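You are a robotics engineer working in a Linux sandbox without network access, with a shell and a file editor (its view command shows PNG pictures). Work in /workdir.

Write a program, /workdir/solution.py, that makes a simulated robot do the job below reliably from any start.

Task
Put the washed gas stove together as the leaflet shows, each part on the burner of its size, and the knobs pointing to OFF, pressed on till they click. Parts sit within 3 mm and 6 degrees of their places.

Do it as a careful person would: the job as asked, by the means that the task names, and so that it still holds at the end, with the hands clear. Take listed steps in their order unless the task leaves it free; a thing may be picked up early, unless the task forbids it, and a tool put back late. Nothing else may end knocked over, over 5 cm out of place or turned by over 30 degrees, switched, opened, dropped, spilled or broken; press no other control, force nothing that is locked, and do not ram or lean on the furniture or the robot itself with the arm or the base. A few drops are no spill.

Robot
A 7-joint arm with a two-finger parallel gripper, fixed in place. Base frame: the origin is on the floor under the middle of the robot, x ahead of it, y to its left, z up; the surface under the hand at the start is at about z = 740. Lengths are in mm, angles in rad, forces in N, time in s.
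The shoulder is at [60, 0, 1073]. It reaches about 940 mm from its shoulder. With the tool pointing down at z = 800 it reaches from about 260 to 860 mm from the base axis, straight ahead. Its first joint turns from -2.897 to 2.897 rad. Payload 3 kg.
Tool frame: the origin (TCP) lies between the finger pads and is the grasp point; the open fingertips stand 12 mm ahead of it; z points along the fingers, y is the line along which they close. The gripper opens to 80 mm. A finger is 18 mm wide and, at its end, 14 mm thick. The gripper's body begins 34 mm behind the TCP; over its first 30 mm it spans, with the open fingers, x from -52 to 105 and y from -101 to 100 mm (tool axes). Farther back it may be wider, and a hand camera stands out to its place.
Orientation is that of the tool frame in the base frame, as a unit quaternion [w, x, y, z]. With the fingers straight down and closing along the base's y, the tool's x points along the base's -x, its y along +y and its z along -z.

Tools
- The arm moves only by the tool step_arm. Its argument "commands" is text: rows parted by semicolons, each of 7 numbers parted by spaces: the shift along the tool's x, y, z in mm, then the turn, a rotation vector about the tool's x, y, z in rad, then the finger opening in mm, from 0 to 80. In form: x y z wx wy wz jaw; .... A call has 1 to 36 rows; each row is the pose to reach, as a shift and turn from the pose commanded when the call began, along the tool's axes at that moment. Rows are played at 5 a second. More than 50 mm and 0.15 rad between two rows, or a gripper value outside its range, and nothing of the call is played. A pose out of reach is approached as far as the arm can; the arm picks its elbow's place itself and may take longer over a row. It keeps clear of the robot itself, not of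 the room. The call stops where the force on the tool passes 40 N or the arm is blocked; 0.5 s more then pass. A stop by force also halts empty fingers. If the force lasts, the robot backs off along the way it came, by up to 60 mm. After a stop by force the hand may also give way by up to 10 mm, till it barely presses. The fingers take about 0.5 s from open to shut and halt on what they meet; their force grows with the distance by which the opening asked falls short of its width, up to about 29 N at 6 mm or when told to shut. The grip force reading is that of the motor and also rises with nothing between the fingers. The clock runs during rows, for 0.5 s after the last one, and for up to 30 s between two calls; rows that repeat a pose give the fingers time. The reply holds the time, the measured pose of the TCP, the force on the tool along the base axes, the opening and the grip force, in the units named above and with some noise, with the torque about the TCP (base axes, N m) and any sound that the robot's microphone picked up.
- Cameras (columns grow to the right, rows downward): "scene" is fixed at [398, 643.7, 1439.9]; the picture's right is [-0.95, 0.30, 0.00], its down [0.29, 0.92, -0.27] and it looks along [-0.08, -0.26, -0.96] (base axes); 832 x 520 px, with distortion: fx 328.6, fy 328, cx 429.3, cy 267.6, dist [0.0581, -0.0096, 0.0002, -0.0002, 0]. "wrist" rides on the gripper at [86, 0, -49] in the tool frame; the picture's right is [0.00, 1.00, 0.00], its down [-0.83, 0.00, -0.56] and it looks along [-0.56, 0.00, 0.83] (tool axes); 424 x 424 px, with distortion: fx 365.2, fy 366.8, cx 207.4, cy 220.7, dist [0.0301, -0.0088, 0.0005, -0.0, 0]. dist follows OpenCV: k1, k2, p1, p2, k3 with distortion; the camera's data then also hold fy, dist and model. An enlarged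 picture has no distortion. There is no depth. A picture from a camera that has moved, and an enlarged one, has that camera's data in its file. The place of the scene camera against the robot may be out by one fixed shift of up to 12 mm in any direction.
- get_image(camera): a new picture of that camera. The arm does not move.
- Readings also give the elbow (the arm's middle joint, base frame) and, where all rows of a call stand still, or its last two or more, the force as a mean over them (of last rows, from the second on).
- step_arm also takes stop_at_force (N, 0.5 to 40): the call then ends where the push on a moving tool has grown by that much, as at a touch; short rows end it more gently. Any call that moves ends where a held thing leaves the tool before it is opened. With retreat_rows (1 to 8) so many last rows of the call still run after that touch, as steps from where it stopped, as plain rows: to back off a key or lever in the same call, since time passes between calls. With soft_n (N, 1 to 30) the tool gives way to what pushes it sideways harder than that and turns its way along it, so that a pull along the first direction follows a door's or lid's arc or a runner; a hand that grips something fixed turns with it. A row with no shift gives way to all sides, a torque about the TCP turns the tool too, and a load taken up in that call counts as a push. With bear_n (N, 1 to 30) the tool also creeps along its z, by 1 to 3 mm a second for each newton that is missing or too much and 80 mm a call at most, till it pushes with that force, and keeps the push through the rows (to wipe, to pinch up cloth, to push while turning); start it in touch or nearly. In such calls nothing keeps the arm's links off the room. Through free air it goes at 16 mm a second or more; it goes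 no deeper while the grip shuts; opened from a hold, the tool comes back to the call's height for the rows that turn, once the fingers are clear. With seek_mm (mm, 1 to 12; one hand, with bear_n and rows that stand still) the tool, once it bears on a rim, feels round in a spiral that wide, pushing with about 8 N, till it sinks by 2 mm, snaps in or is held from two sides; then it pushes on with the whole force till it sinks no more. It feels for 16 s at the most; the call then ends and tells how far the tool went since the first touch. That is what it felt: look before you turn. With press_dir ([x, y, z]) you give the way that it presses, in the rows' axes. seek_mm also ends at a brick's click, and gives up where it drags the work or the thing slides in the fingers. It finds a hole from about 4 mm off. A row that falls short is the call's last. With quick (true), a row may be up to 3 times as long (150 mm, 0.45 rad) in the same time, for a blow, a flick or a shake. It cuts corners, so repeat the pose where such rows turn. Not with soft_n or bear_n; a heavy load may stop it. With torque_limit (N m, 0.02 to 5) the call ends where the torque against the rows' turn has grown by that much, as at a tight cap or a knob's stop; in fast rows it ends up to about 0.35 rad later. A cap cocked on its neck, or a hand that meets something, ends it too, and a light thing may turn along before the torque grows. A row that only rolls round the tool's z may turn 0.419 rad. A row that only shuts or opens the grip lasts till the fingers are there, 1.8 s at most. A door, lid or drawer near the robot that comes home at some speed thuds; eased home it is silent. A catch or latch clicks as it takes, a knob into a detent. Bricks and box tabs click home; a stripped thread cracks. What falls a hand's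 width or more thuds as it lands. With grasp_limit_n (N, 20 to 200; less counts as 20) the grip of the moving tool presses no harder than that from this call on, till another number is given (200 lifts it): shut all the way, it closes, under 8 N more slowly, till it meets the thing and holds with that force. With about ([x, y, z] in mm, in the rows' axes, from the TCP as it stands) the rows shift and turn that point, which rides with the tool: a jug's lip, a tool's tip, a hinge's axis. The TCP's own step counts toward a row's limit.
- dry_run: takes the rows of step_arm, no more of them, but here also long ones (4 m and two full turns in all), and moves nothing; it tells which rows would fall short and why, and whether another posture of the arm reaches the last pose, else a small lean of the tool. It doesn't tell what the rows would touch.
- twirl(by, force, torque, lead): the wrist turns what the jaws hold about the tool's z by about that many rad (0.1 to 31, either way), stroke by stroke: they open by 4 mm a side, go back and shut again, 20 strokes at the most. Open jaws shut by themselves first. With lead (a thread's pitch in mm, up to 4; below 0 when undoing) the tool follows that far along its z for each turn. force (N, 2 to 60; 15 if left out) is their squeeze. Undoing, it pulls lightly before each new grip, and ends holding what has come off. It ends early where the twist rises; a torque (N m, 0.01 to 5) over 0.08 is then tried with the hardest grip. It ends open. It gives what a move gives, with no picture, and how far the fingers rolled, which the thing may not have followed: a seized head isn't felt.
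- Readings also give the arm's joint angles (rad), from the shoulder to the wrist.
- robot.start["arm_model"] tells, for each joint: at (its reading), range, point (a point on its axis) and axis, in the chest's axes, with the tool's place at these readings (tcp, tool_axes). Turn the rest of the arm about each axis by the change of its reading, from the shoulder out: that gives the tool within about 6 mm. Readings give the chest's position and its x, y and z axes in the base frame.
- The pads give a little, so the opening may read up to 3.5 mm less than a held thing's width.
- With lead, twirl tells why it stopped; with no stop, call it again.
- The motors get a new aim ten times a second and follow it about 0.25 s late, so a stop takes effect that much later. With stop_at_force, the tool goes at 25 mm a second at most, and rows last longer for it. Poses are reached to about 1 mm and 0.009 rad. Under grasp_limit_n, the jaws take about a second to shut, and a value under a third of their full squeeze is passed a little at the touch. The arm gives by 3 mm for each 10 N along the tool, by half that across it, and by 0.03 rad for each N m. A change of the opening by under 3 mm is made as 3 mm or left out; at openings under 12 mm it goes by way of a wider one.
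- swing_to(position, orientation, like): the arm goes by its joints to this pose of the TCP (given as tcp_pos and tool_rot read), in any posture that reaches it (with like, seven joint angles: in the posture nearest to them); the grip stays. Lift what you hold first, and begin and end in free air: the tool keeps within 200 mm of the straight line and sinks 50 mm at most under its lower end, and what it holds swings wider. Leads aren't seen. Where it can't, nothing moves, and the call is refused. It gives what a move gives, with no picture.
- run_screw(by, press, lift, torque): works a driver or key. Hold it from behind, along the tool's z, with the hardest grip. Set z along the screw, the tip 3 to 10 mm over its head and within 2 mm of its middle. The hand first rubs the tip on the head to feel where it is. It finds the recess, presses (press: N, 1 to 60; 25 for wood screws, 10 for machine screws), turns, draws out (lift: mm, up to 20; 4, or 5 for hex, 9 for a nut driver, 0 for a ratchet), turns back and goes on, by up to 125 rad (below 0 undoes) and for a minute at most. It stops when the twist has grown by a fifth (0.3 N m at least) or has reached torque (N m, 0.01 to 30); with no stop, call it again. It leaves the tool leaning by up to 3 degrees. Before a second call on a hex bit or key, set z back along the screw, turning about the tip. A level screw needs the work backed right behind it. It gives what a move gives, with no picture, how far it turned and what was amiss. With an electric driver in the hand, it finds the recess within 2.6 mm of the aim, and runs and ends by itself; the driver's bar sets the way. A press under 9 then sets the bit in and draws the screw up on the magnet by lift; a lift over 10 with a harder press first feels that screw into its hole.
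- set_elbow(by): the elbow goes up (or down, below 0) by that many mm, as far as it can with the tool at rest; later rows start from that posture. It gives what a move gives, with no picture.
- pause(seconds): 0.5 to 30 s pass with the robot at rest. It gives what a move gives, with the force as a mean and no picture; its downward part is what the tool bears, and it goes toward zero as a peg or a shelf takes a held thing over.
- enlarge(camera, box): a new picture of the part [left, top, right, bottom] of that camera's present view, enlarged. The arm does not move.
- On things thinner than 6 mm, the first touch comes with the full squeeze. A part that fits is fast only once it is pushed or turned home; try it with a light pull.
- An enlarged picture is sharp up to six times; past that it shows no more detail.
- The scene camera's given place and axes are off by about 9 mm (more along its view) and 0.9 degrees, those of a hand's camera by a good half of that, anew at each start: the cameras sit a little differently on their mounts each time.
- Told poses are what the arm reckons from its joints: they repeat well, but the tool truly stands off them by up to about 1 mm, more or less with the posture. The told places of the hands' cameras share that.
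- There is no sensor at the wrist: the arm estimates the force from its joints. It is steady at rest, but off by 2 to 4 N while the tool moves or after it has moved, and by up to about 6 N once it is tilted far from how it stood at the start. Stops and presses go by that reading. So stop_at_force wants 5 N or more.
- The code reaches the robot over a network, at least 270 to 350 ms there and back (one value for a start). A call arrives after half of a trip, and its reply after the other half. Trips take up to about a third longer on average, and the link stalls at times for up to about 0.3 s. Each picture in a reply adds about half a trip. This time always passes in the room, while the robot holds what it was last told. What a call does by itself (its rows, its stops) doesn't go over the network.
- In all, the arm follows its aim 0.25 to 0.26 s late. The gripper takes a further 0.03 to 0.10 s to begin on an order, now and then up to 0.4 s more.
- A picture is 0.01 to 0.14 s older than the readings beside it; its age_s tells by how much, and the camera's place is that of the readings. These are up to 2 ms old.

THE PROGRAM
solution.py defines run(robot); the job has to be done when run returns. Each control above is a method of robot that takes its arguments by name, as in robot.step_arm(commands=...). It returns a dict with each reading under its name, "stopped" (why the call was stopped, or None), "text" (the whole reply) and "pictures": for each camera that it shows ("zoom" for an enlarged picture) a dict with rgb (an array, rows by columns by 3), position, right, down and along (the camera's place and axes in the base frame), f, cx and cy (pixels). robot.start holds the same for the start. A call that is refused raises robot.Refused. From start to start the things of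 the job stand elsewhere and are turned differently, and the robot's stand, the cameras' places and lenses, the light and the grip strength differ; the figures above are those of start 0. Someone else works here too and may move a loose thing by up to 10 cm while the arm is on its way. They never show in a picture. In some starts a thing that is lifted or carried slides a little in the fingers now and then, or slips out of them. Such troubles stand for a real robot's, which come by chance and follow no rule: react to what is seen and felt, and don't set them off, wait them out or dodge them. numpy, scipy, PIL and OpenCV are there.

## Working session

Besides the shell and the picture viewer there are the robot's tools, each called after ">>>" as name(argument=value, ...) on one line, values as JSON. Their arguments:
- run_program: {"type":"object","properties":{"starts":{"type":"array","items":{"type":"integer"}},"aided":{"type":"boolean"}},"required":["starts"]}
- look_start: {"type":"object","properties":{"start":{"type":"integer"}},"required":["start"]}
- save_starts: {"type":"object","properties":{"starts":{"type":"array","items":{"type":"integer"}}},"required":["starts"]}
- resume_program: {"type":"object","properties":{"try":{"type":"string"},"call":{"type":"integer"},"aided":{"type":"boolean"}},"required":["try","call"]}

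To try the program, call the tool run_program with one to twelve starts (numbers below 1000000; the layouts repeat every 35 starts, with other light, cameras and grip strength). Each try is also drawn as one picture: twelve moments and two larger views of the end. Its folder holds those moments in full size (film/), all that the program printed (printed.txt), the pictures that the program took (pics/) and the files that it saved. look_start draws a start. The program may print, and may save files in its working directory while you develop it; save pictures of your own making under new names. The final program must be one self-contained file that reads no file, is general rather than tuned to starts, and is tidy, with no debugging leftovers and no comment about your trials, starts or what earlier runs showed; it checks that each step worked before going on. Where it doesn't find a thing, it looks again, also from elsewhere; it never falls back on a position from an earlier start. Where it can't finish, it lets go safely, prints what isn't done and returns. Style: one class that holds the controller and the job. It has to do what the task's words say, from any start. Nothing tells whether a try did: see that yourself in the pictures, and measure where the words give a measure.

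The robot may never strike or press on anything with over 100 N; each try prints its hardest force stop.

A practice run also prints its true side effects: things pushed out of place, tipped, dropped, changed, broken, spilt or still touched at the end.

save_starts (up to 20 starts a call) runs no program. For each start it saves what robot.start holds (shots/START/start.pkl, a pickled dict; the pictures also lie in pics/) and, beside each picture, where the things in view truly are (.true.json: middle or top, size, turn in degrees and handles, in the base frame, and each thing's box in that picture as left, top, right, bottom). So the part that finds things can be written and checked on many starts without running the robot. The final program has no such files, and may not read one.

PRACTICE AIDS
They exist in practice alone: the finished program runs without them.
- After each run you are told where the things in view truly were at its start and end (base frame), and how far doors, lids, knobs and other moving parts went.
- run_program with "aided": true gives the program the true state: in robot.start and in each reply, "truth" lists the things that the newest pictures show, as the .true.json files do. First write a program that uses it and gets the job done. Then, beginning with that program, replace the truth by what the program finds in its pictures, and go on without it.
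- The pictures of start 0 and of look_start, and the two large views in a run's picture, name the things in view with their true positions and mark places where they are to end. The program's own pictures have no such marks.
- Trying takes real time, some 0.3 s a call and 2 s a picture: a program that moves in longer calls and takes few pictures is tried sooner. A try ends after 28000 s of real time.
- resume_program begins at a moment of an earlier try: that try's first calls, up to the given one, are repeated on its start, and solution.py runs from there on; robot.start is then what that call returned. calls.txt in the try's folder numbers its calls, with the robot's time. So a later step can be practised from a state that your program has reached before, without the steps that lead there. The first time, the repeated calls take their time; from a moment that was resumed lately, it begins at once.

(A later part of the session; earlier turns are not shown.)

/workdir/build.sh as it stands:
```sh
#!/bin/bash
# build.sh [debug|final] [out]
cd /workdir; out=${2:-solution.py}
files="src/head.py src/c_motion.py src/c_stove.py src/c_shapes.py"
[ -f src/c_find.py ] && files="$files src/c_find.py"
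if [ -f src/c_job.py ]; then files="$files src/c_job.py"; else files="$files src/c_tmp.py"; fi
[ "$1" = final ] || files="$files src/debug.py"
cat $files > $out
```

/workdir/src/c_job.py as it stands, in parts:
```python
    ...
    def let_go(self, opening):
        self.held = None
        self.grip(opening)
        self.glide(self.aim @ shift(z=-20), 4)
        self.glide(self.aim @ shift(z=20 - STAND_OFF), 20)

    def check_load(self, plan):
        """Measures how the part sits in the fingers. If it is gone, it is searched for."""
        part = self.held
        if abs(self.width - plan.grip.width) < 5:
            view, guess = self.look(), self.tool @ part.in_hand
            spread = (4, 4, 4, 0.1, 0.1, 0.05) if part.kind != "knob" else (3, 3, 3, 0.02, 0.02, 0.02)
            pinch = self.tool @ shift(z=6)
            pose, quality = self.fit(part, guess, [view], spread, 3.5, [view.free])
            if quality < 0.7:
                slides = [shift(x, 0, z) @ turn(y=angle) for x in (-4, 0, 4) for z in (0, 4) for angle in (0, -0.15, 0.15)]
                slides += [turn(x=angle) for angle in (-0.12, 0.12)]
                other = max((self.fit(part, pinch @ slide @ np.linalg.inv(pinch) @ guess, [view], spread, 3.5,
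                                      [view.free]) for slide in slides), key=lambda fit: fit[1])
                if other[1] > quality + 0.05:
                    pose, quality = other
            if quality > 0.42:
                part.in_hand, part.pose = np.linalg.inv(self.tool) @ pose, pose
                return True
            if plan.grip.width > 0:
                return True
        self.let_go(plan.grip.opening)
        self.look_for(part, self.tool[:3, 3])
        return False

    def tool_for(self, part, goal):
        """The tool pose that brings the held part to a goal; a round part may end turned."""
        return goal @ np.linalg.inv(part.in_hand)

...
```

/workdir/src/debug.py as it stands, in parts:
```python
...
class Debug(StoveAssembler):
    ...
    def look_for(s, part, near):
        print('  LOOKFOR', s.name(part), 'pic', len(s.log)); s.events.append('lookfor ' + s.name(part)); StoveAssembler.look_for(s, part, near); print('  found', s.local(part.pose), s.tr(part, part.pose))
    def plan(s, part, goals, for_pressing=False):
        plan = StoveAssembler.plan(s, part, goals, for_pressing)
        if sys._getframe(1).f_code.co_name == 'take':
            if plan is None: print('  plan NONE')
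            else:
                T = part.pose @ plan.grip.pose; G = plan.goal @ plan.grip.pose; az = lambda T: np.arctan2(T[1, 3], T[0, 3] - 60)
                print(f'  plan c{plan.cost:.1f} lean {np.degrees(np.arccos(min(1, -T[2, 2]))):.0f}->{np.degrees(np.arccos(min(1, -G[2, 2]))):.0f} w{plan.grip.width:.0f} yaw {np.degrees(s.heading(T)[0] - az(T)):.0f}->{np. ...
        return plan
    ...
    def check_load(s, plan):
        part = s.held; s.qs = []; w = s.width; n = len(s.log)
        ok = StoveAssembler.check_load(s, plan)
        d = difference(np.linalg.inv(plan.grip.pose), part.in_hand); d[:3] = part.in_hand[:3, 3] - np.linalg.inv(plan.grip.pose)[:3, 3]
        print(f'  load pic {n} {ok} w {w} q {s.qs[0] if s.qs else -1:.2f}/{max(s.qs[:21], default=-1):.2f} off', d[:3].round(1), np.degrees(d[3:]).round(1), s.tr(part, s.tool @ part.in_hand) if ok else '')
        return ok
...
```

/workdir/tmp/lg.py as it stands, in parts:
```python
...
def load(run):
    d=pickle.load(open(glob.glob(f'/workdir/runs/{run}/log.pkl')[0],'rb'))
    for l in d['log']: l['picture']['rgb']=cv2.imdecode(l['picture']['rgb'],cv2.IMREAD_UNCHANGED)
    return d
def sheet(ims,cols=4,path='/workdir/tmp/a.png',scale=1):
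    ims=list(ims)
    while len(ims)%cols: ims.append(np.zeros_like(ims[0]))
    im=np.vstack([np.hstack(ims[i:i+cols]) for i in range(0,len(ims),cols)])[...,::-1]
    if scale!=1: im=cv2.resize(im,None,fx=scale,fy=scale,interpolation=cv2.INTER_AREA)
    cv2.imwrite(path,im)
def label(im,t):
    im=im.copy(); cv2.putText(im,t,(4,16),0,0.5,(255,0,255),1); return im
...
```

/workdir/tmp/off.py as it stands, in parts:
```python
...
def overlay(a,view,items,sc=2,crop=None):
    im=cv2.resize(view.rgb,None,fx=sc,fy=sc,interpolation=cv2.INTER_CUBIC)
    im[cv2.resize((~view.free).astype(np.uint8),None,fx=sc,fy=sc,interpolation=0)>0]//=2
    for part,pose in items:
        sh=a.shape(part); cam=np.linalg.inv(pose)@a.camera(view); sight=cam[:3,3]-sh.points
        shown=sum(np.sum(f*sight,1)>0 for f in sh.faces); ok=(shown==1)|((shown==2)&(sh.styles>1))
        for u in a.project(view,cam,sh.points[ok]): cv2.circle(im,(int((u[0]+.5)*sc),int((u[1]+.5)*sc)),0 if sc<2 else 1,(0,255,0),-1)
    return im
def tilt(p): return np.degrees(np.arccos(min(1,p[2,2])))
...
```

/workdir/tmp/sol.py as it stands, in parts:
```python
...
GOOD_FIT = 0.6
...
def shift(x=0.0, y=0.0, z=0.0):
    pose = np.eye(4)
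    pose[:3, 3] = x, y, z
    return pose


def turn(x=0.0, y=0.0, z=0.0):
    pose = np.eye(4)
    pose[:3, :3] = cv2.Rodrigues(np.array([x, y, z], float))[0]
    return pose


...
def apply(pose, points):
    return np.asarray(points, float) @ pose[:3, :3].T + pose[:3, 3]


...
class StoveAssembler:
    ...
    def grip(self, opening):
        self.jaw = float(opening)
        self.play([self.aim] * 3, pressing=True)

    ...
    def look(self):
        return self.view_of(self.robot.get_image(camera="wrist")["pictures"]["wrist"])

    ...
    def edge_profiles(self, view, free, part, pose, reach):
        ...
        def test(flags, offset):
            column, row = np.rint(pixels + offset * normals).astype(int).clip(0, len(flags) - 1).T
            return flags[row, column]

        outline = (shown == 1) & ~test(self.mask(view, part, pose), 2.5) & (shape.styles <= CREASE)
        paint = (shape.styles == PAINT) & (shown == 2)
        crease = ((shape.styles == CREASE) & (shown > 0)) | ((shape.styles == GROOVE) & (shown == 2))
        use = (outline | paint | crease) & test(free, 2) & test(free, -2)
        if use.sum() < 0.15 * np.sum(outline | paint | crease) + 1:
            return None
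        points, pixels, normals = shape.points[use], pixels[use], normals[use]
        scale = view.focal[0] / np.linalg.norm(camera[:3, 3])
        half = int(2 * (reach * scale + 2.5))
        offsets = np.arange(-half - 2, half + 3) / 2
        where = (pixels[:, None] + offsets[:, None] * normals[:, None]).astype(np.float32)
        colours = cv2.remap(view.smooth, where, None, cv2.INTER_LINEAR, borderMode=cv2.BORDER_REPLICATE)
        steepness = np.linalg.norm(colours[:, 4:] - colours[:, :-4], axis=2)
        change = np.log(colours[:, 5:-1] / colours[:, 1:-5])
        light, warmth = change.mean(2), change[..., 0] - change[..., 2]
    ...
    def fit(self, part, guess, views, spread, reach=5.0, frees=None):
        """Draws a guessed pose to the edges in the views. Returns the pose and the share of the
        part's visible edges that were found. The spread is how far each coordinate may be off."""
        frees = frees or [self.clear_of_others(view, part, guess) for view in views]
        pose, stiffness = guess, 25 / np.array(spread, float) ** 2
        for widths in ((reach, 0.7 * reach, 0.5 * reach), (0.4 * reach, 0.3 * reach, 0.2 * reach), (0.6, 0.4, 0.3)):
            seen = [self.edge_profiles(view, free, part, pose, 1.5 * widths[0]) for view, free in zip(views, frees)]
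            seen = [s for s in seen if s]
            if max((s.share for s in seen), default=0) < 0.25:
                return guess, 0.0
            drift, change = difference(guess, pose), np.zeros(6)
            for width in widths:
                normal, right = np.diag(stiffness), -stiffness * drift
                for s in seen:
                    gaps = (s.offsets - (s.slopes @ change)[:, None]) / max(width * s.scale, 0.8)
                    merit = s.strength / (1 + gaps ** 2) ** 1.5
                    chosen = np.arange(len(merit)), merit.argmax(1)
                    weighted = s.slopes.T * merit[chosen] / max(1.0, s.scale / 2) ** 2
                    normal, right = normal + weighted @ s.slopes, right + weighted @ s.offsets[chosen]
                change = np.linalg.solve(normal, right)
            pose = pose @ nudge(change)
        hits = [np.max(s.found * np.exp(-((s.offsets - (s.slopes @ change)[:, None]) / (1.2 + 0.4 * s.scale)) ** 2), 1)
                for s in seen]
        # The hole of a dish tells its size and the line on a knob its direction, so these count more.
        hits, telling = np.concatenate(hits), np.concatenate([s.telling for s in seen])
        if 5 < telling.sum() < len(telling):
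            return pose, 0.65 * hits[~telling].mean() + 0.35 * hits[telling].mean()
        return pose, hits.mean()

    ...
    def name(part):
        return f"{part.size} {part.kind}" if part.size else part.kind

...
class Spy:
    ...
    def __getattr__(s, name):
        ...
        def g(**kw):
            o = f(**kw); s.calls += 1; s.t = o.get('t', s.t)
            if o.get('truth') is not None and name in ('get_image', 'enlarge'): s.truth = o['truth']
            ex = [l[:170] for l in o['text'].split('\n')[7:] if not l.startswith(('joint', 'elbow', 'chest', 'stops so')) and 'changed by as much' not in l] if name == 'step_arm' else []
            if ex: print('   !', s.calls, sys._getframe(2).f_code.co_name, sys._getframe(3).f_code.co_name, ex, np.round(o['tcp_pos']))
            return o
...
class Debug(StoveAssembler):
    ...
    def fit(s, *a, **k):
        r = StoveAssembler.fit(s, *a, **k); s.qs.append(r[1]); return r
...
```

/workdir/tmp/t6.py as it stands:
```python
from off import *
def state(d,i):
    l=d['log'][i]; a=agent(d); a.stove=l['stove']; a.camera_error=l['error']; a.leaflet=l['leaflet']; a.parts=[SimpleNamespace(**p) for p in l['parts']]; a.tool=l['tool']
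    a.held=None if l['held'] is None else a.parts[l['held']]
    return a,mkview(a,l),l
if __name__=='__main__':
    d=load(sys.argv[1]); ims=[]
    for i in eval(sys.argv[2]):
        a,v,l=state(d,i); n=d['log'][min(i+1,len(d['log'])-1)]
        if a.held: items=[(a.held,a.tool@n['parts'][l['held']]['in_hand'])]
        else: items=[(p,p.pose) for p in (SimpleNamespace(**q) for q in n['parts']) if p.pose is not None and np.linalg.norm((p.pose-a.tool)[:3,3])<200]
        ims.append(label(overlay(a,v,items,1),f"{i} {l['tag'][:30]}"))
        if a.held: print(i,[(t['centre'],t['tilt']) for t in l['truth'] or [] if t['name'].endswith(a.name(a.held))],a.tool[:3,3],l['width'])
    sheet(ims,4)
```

View /workdir/tmp/a.png

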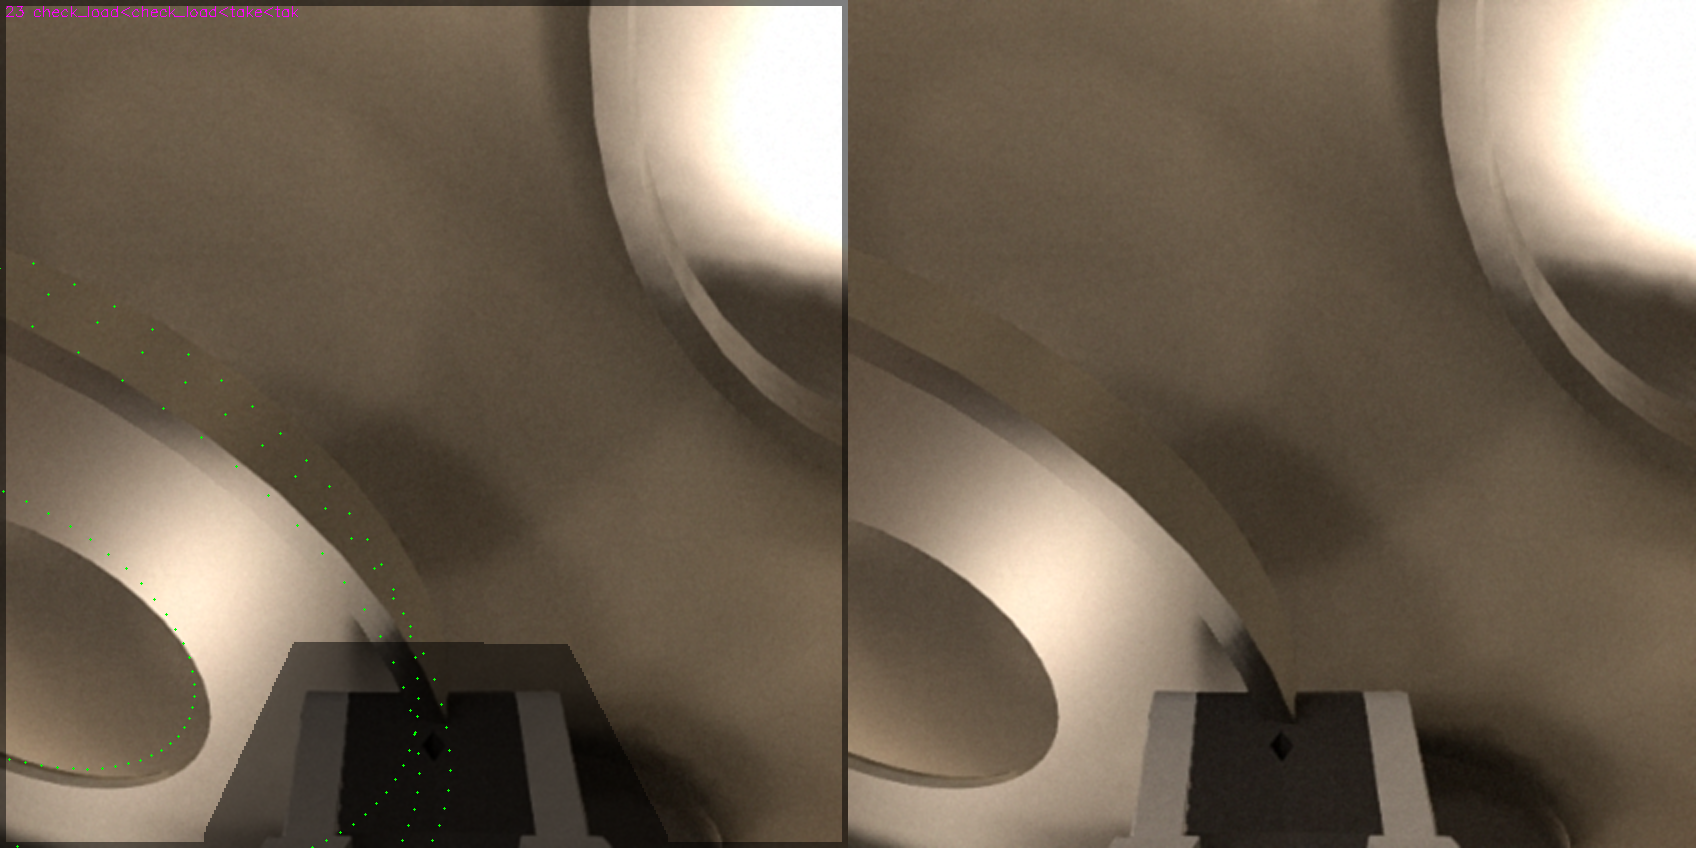

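```bash
cd /workdir && python - <<'EOF'
import re
p='src/c_shapes.py'; s=open(p).read()
s=s.replace("""        if use.sum() < 0.15 * np.sum(outline | paint | crease) + 1:
            return None
""","""        if use.sum() < 12:
            return None
""")
s=s.replace("""            if max((s.share for s in seen), default=0) < 0.25:
""","""            if max((s.share for s in seen), default=0) < (0.1 if part is self.held else 0.25):
""")
open(p,'w').write(s)
p='src/debug.py'; s=open(p).read()
s=s.replace("('joint', 'elbow', 'chest', 'stops so')","('joint', 'elbow', 'chest', 'stops so', 'gripper_force', 'width')")
open(p,'w').write(s)
EOF
./build.sh debug tmp/sol.py && cd tmp && export OMP_NUM_THREADS=1 && cat > t8.py <<'EOF'
from t6 import *
np.set_printoptions(suppress=True,precision=1,linewidth=200)
d=load(sys.argv[1]); ims=[]
for i,l in enumerate(d['log']):
    if l['held'] is None or 'put' in l['tag']: continue
    a,v,l=state(d,i); part=a.held; guess=a.tool@part.in_hand
    pinch=a.tool@shift(z=6); res=[]
    for x in (-8,-4,0,4,8):
        g=pinch@shift(x)@np.linalg.inv(pinch)@guess
        pose,q=a.fit(part,g,[v],(4,4,3,0.06,0.06,0.05),3.5,[v.free]); res.append((q,pose))
    q,pose=max(res,key=lambda r:r[0])
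    t=[t for t in l['truth'] if t['name'].endswith(a.name(part))][0]
    print(i,a.name(part),np.round([r[0] for r in res],2).tolist(),'off',(np.linalg.inv(a.tool)@pose-part.in_hand)[:3,3],'err',apply(pose,[0,0,6])-t['centre'],'tilt %.1f'%tilt(pose),t['tilt'],'w',l['width'])
    ims.append(label(overlay(a,v,[(part,pose)],1),f"{i}"))
sheet(ims[:8],4)
EOF
python t8.py 014_start16
```

```text
23 large drip dish [0.93, 0.96, 0.54, 0.55, 0.55] off [-4.7  1.5 -0.4] err [-0.2 -1.1  2.2] tilt 0.5 1 w 0.0
26 large drip dish [0.47, 0.61, 0.9, 0.92, 0.69] off [ 3.7 -0.1 -0.4] err [-0.3 -0.1  1.8] tilt 0.1 1 w 2.3
29 large drip dish [0.54, 0.58, 0.56, 0.72, 0.94] off [9.7 0.2 0.4] err [0.1 0.2 1.6] tilt 0.5 1 w 0.0
33 small drip dish [0.67, 0.87, 0.92, 0.68, 0.63] off [-1.4  1.7 -0.1] err [-1.2  0.1  2.3] tilt 0.9 1 w 0.0
36 small drip dish [0.63, 0.71, 0.88, 0.58, 0.6] off [-0.8  1.6  0.7] err [-0.4 -0.2  2.4] tilt 1.7 2 w 0.0
39 small drip dish [0.53, 0.56, 0.69, 0.95, 0.65] off [3.8 0.5 0.8] err [-1.1 -0.2  2.6] tilt 1.2 2 w 2.1
42 small drip dish [0.62, 0.68, 0.65, 0.71, 0.9] off [ 9.  -0.5  1.2] err [1.  0.7 1.6] tilt 0.6 2 w 0.0
45 small drip dish [0.54, 0.6, 0.91, 0.93, 0.67] off [ 3.6  0.8 -0.1] err [-0.2 -0.3  2.5] tilt 1.0 1 w 2.3
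48 small drip dish [0.57, 0.61, 0.65, 0.65, 0.9] off [9.2 0.9 0.8] err [0.5 0.4 1.9] tilt 0.4 1 w 0.0
```

View /workdir/tmp/a.png

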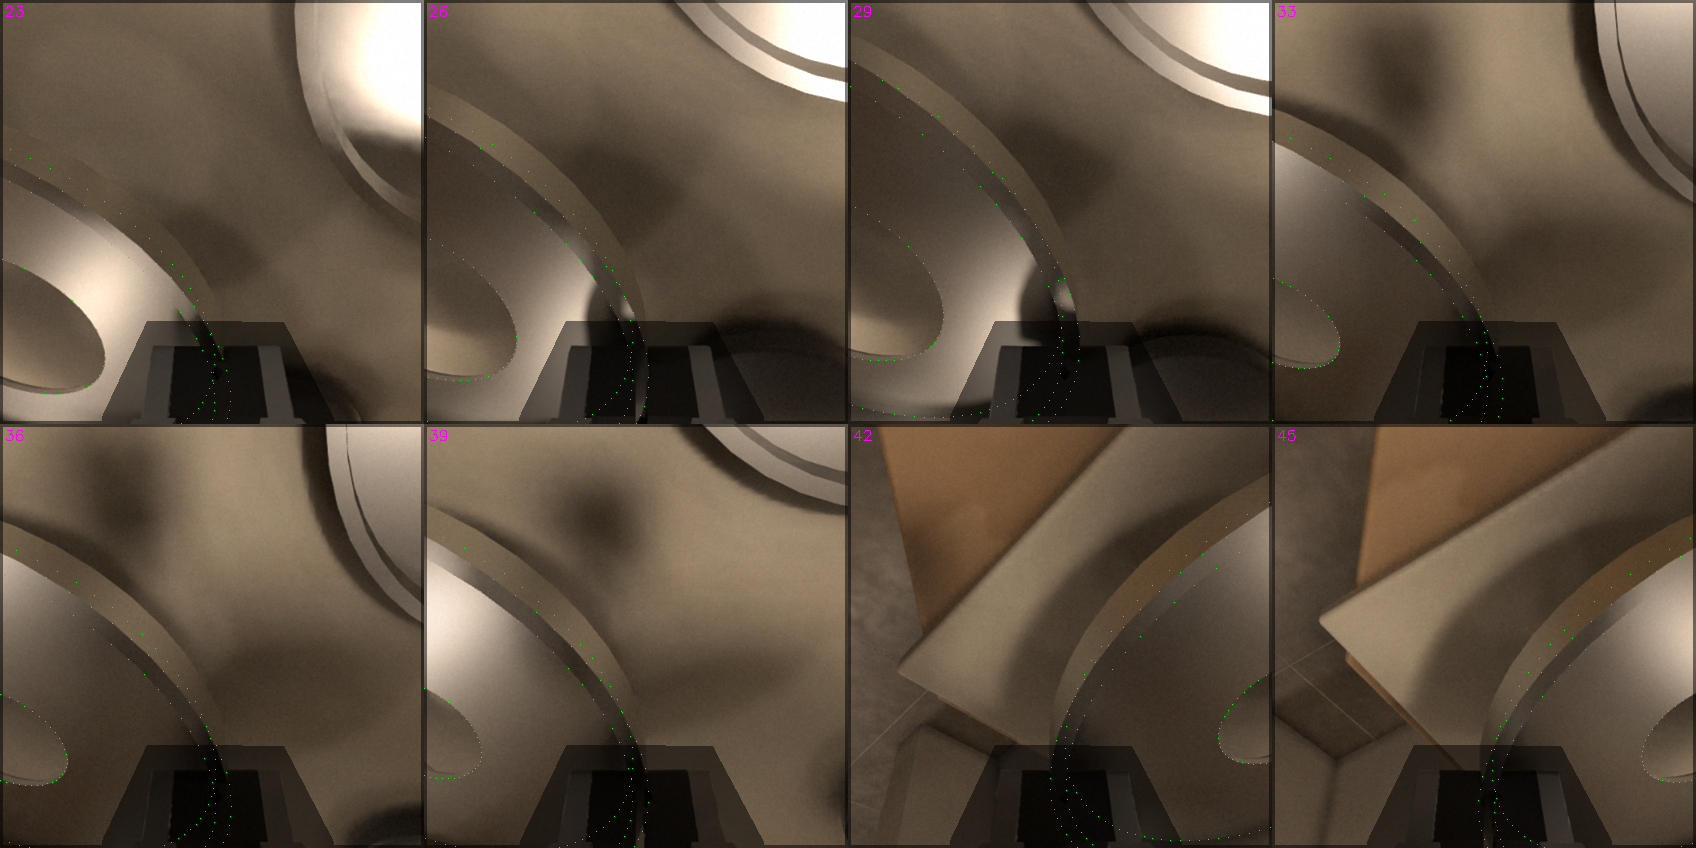

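```bash
cd /workdir && python - <<'EOF'
p='src/c_job.py'; s=open(p).read()
a=s.index("    def check_load(self, plan):"); b=s.index("    def tool_for(")
new='''    def fit_in_hand(self, part, view):
        """The held part's pose and how well it fits; it may have slid or turned in the fingers."""
        spread = (3, 3, 3, 0.02, 0.02, 0.02) if part.kind == "knob" else (4, 4, 3, 0.06, 0.06, 0.05)
        stages = ([np.eye(4)], [shift(x) for x in (-12, -8, -4, 4, 8, 12)],
                  [shift(x, 0, z) @ turn(*axis) for x, z in product((-6, 0, 6), (0, 4))
                   for axis in ((0, 0), (0, -0.15), (0, 0.15), (-0.1, 0), (0.1, 0))])
        pose, quality = self.tool @ part.in_hand, -1.0
        for slides in stages:
            other = max((self.fit(part, self.tool @ slide @ part.in_hand, [view], spread, 3.5, [view.free])
                         for slide in slides), key=lambda fit: fit[1])
            if other[1] > quality + 0.05:
                pose, quality = other
            if quality > 0.82:
                break
        return pose, quality

    def check_load(self, plan):
        """Measures how the part sits in the fingers. If it is gone, it is searched for."""
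        part = self.held
        if abs(self.width - plan.grip.width) < 5:
            view = self.look()
            pose, quality = self.fit_in_hand(part, view)
            if quality > GOOD_FIT:
                part.in_hand, part.pose = np.linalg.inv(self.tool) @ pose, pose
            if quality > GOOD_FIT or plan.grip.width > 0:
                return True
        self.let_go(plan.grip.opening)
        self.look_for(part, self.tool[:3, 3])
        return False

'''
s=s[:a]+new+s[b:]
open(p,'w').write(s)
p='src/debug.py'; s=open(p).read()
s=s.replace("{max(s.qs[:21], default=-1):.2f}","{max(s.qs[:37], default=-1):.2f}")
open(p,'w').write(s)
EOF
./build.sh debug
```

```text
(no output)
```

>>> run_program(starts=[16], aided=true)

```text
start 16: the program ran to its end; ended at 1458 s after 737 calls; force stops 0; side effects: none; picture: runs/015_start16/film.png
truly, at the start (base frame, mm): gas stove middle [453.0, 283.0, 782.0], turned -45.0 degrees; large drip dish middle [875.0, -54.0, 754.0], turned -45.0 degrees; large burner crown middle [258.0, 654.0, 758.0], turned -45.0 degrees; large burner cap middle [767.0, 11.0, 755.0], turned -45.0 degrees; pan support middle [14.0, 594.0, 775.0], turned -45.0 degrees; small drip dish middle [765.0, -164.0, 754.0], turned -45.0 degrees; small burner crown middle [67.0, 477.0, 758.0], turned -45.0 degrees; small burner cap middle [757.0, 120.0, 755.0], turned -45.0 degrees; pan support middle [191.0, 537.0, 775.0], turned -30.0 degrees; medium drip dish middle [623.0, -86.0, 754.0], turned 140.0 degrees; medium burner crown middle [105.0, 391.0, 758.0], turned 15.0 degrees; medium burner cap middle [682.0, 58.0, 755.0], turned 46.0 degrees; pan support middle [134.0, 714.0, 775.0], turned -15.0 degrees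; stove knob middle [352.0, 607.0, 761.0], turned 166.0 degrees; stove knob middle [824.0, 161.0, 761.0], turned 57.0 degrees; stove knob middle [817.0, 74.0, 761.0], turned -60.0 degrees
truly, at the end (base frame, mm): gas stove middle [453.0, 283.0, 782.0], turned -45.0 degrees; large drip dish middle [351.0, 421.0, 812.0], turned -159.0 degrees; large burner crown middle [351.0, 421.0, 826.0], turned -88.0 degrees; large burner cap middle [351.0, 421.0, 837.0], turned 49.0 degrees; pan support middle [471.0, 302.0, 833.0], turned -135.0 degrees; small drip dish middle [470.0, 301.0, 812.0], turned -152.0 degrees; small burner crown middle [471.0, 301.0, 826.0], turned -135.0 degrees; small burner cap middle [471.0, 301.0, 837.0], turned -90.0 degrees; pan support middle [592.0, 181.0, 833.0], turned -135.0 degrees; medium drip dish middle [591.0, 181.0, 812.0], turned 160.0 degrees; medium burner crown middle [591.0, 181.0, 826.0], turned -92.0 degrees; medium burner cap middle [591.0, 181.0, 837.0], turned 16.0 degrees; pan support middle [350.0, 422.0, 833.0], turned 45.0 degrees; stove knob middle [379.0, 209.0, 823.0], turned -45.0 degrees; stove knob middle [259.0, 330.0, 823.0], turned -45.0 degrees; stove knob middle [499.0, 89.0, 823.0], turned -45.0 degrees
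 [1, 1, 1, 1, 1, 1, 6, 1, 2, 1, 1, 1, 1, 1, 1] ['not seated large burner cap', 'not seated large burner cap', 'not seated large burner cap', 'not seated large burner cap', 'not seated large burner cap', 'not seated medium burner cap']
calls 737 pics 168 sim 1457.6 cpu 65
```

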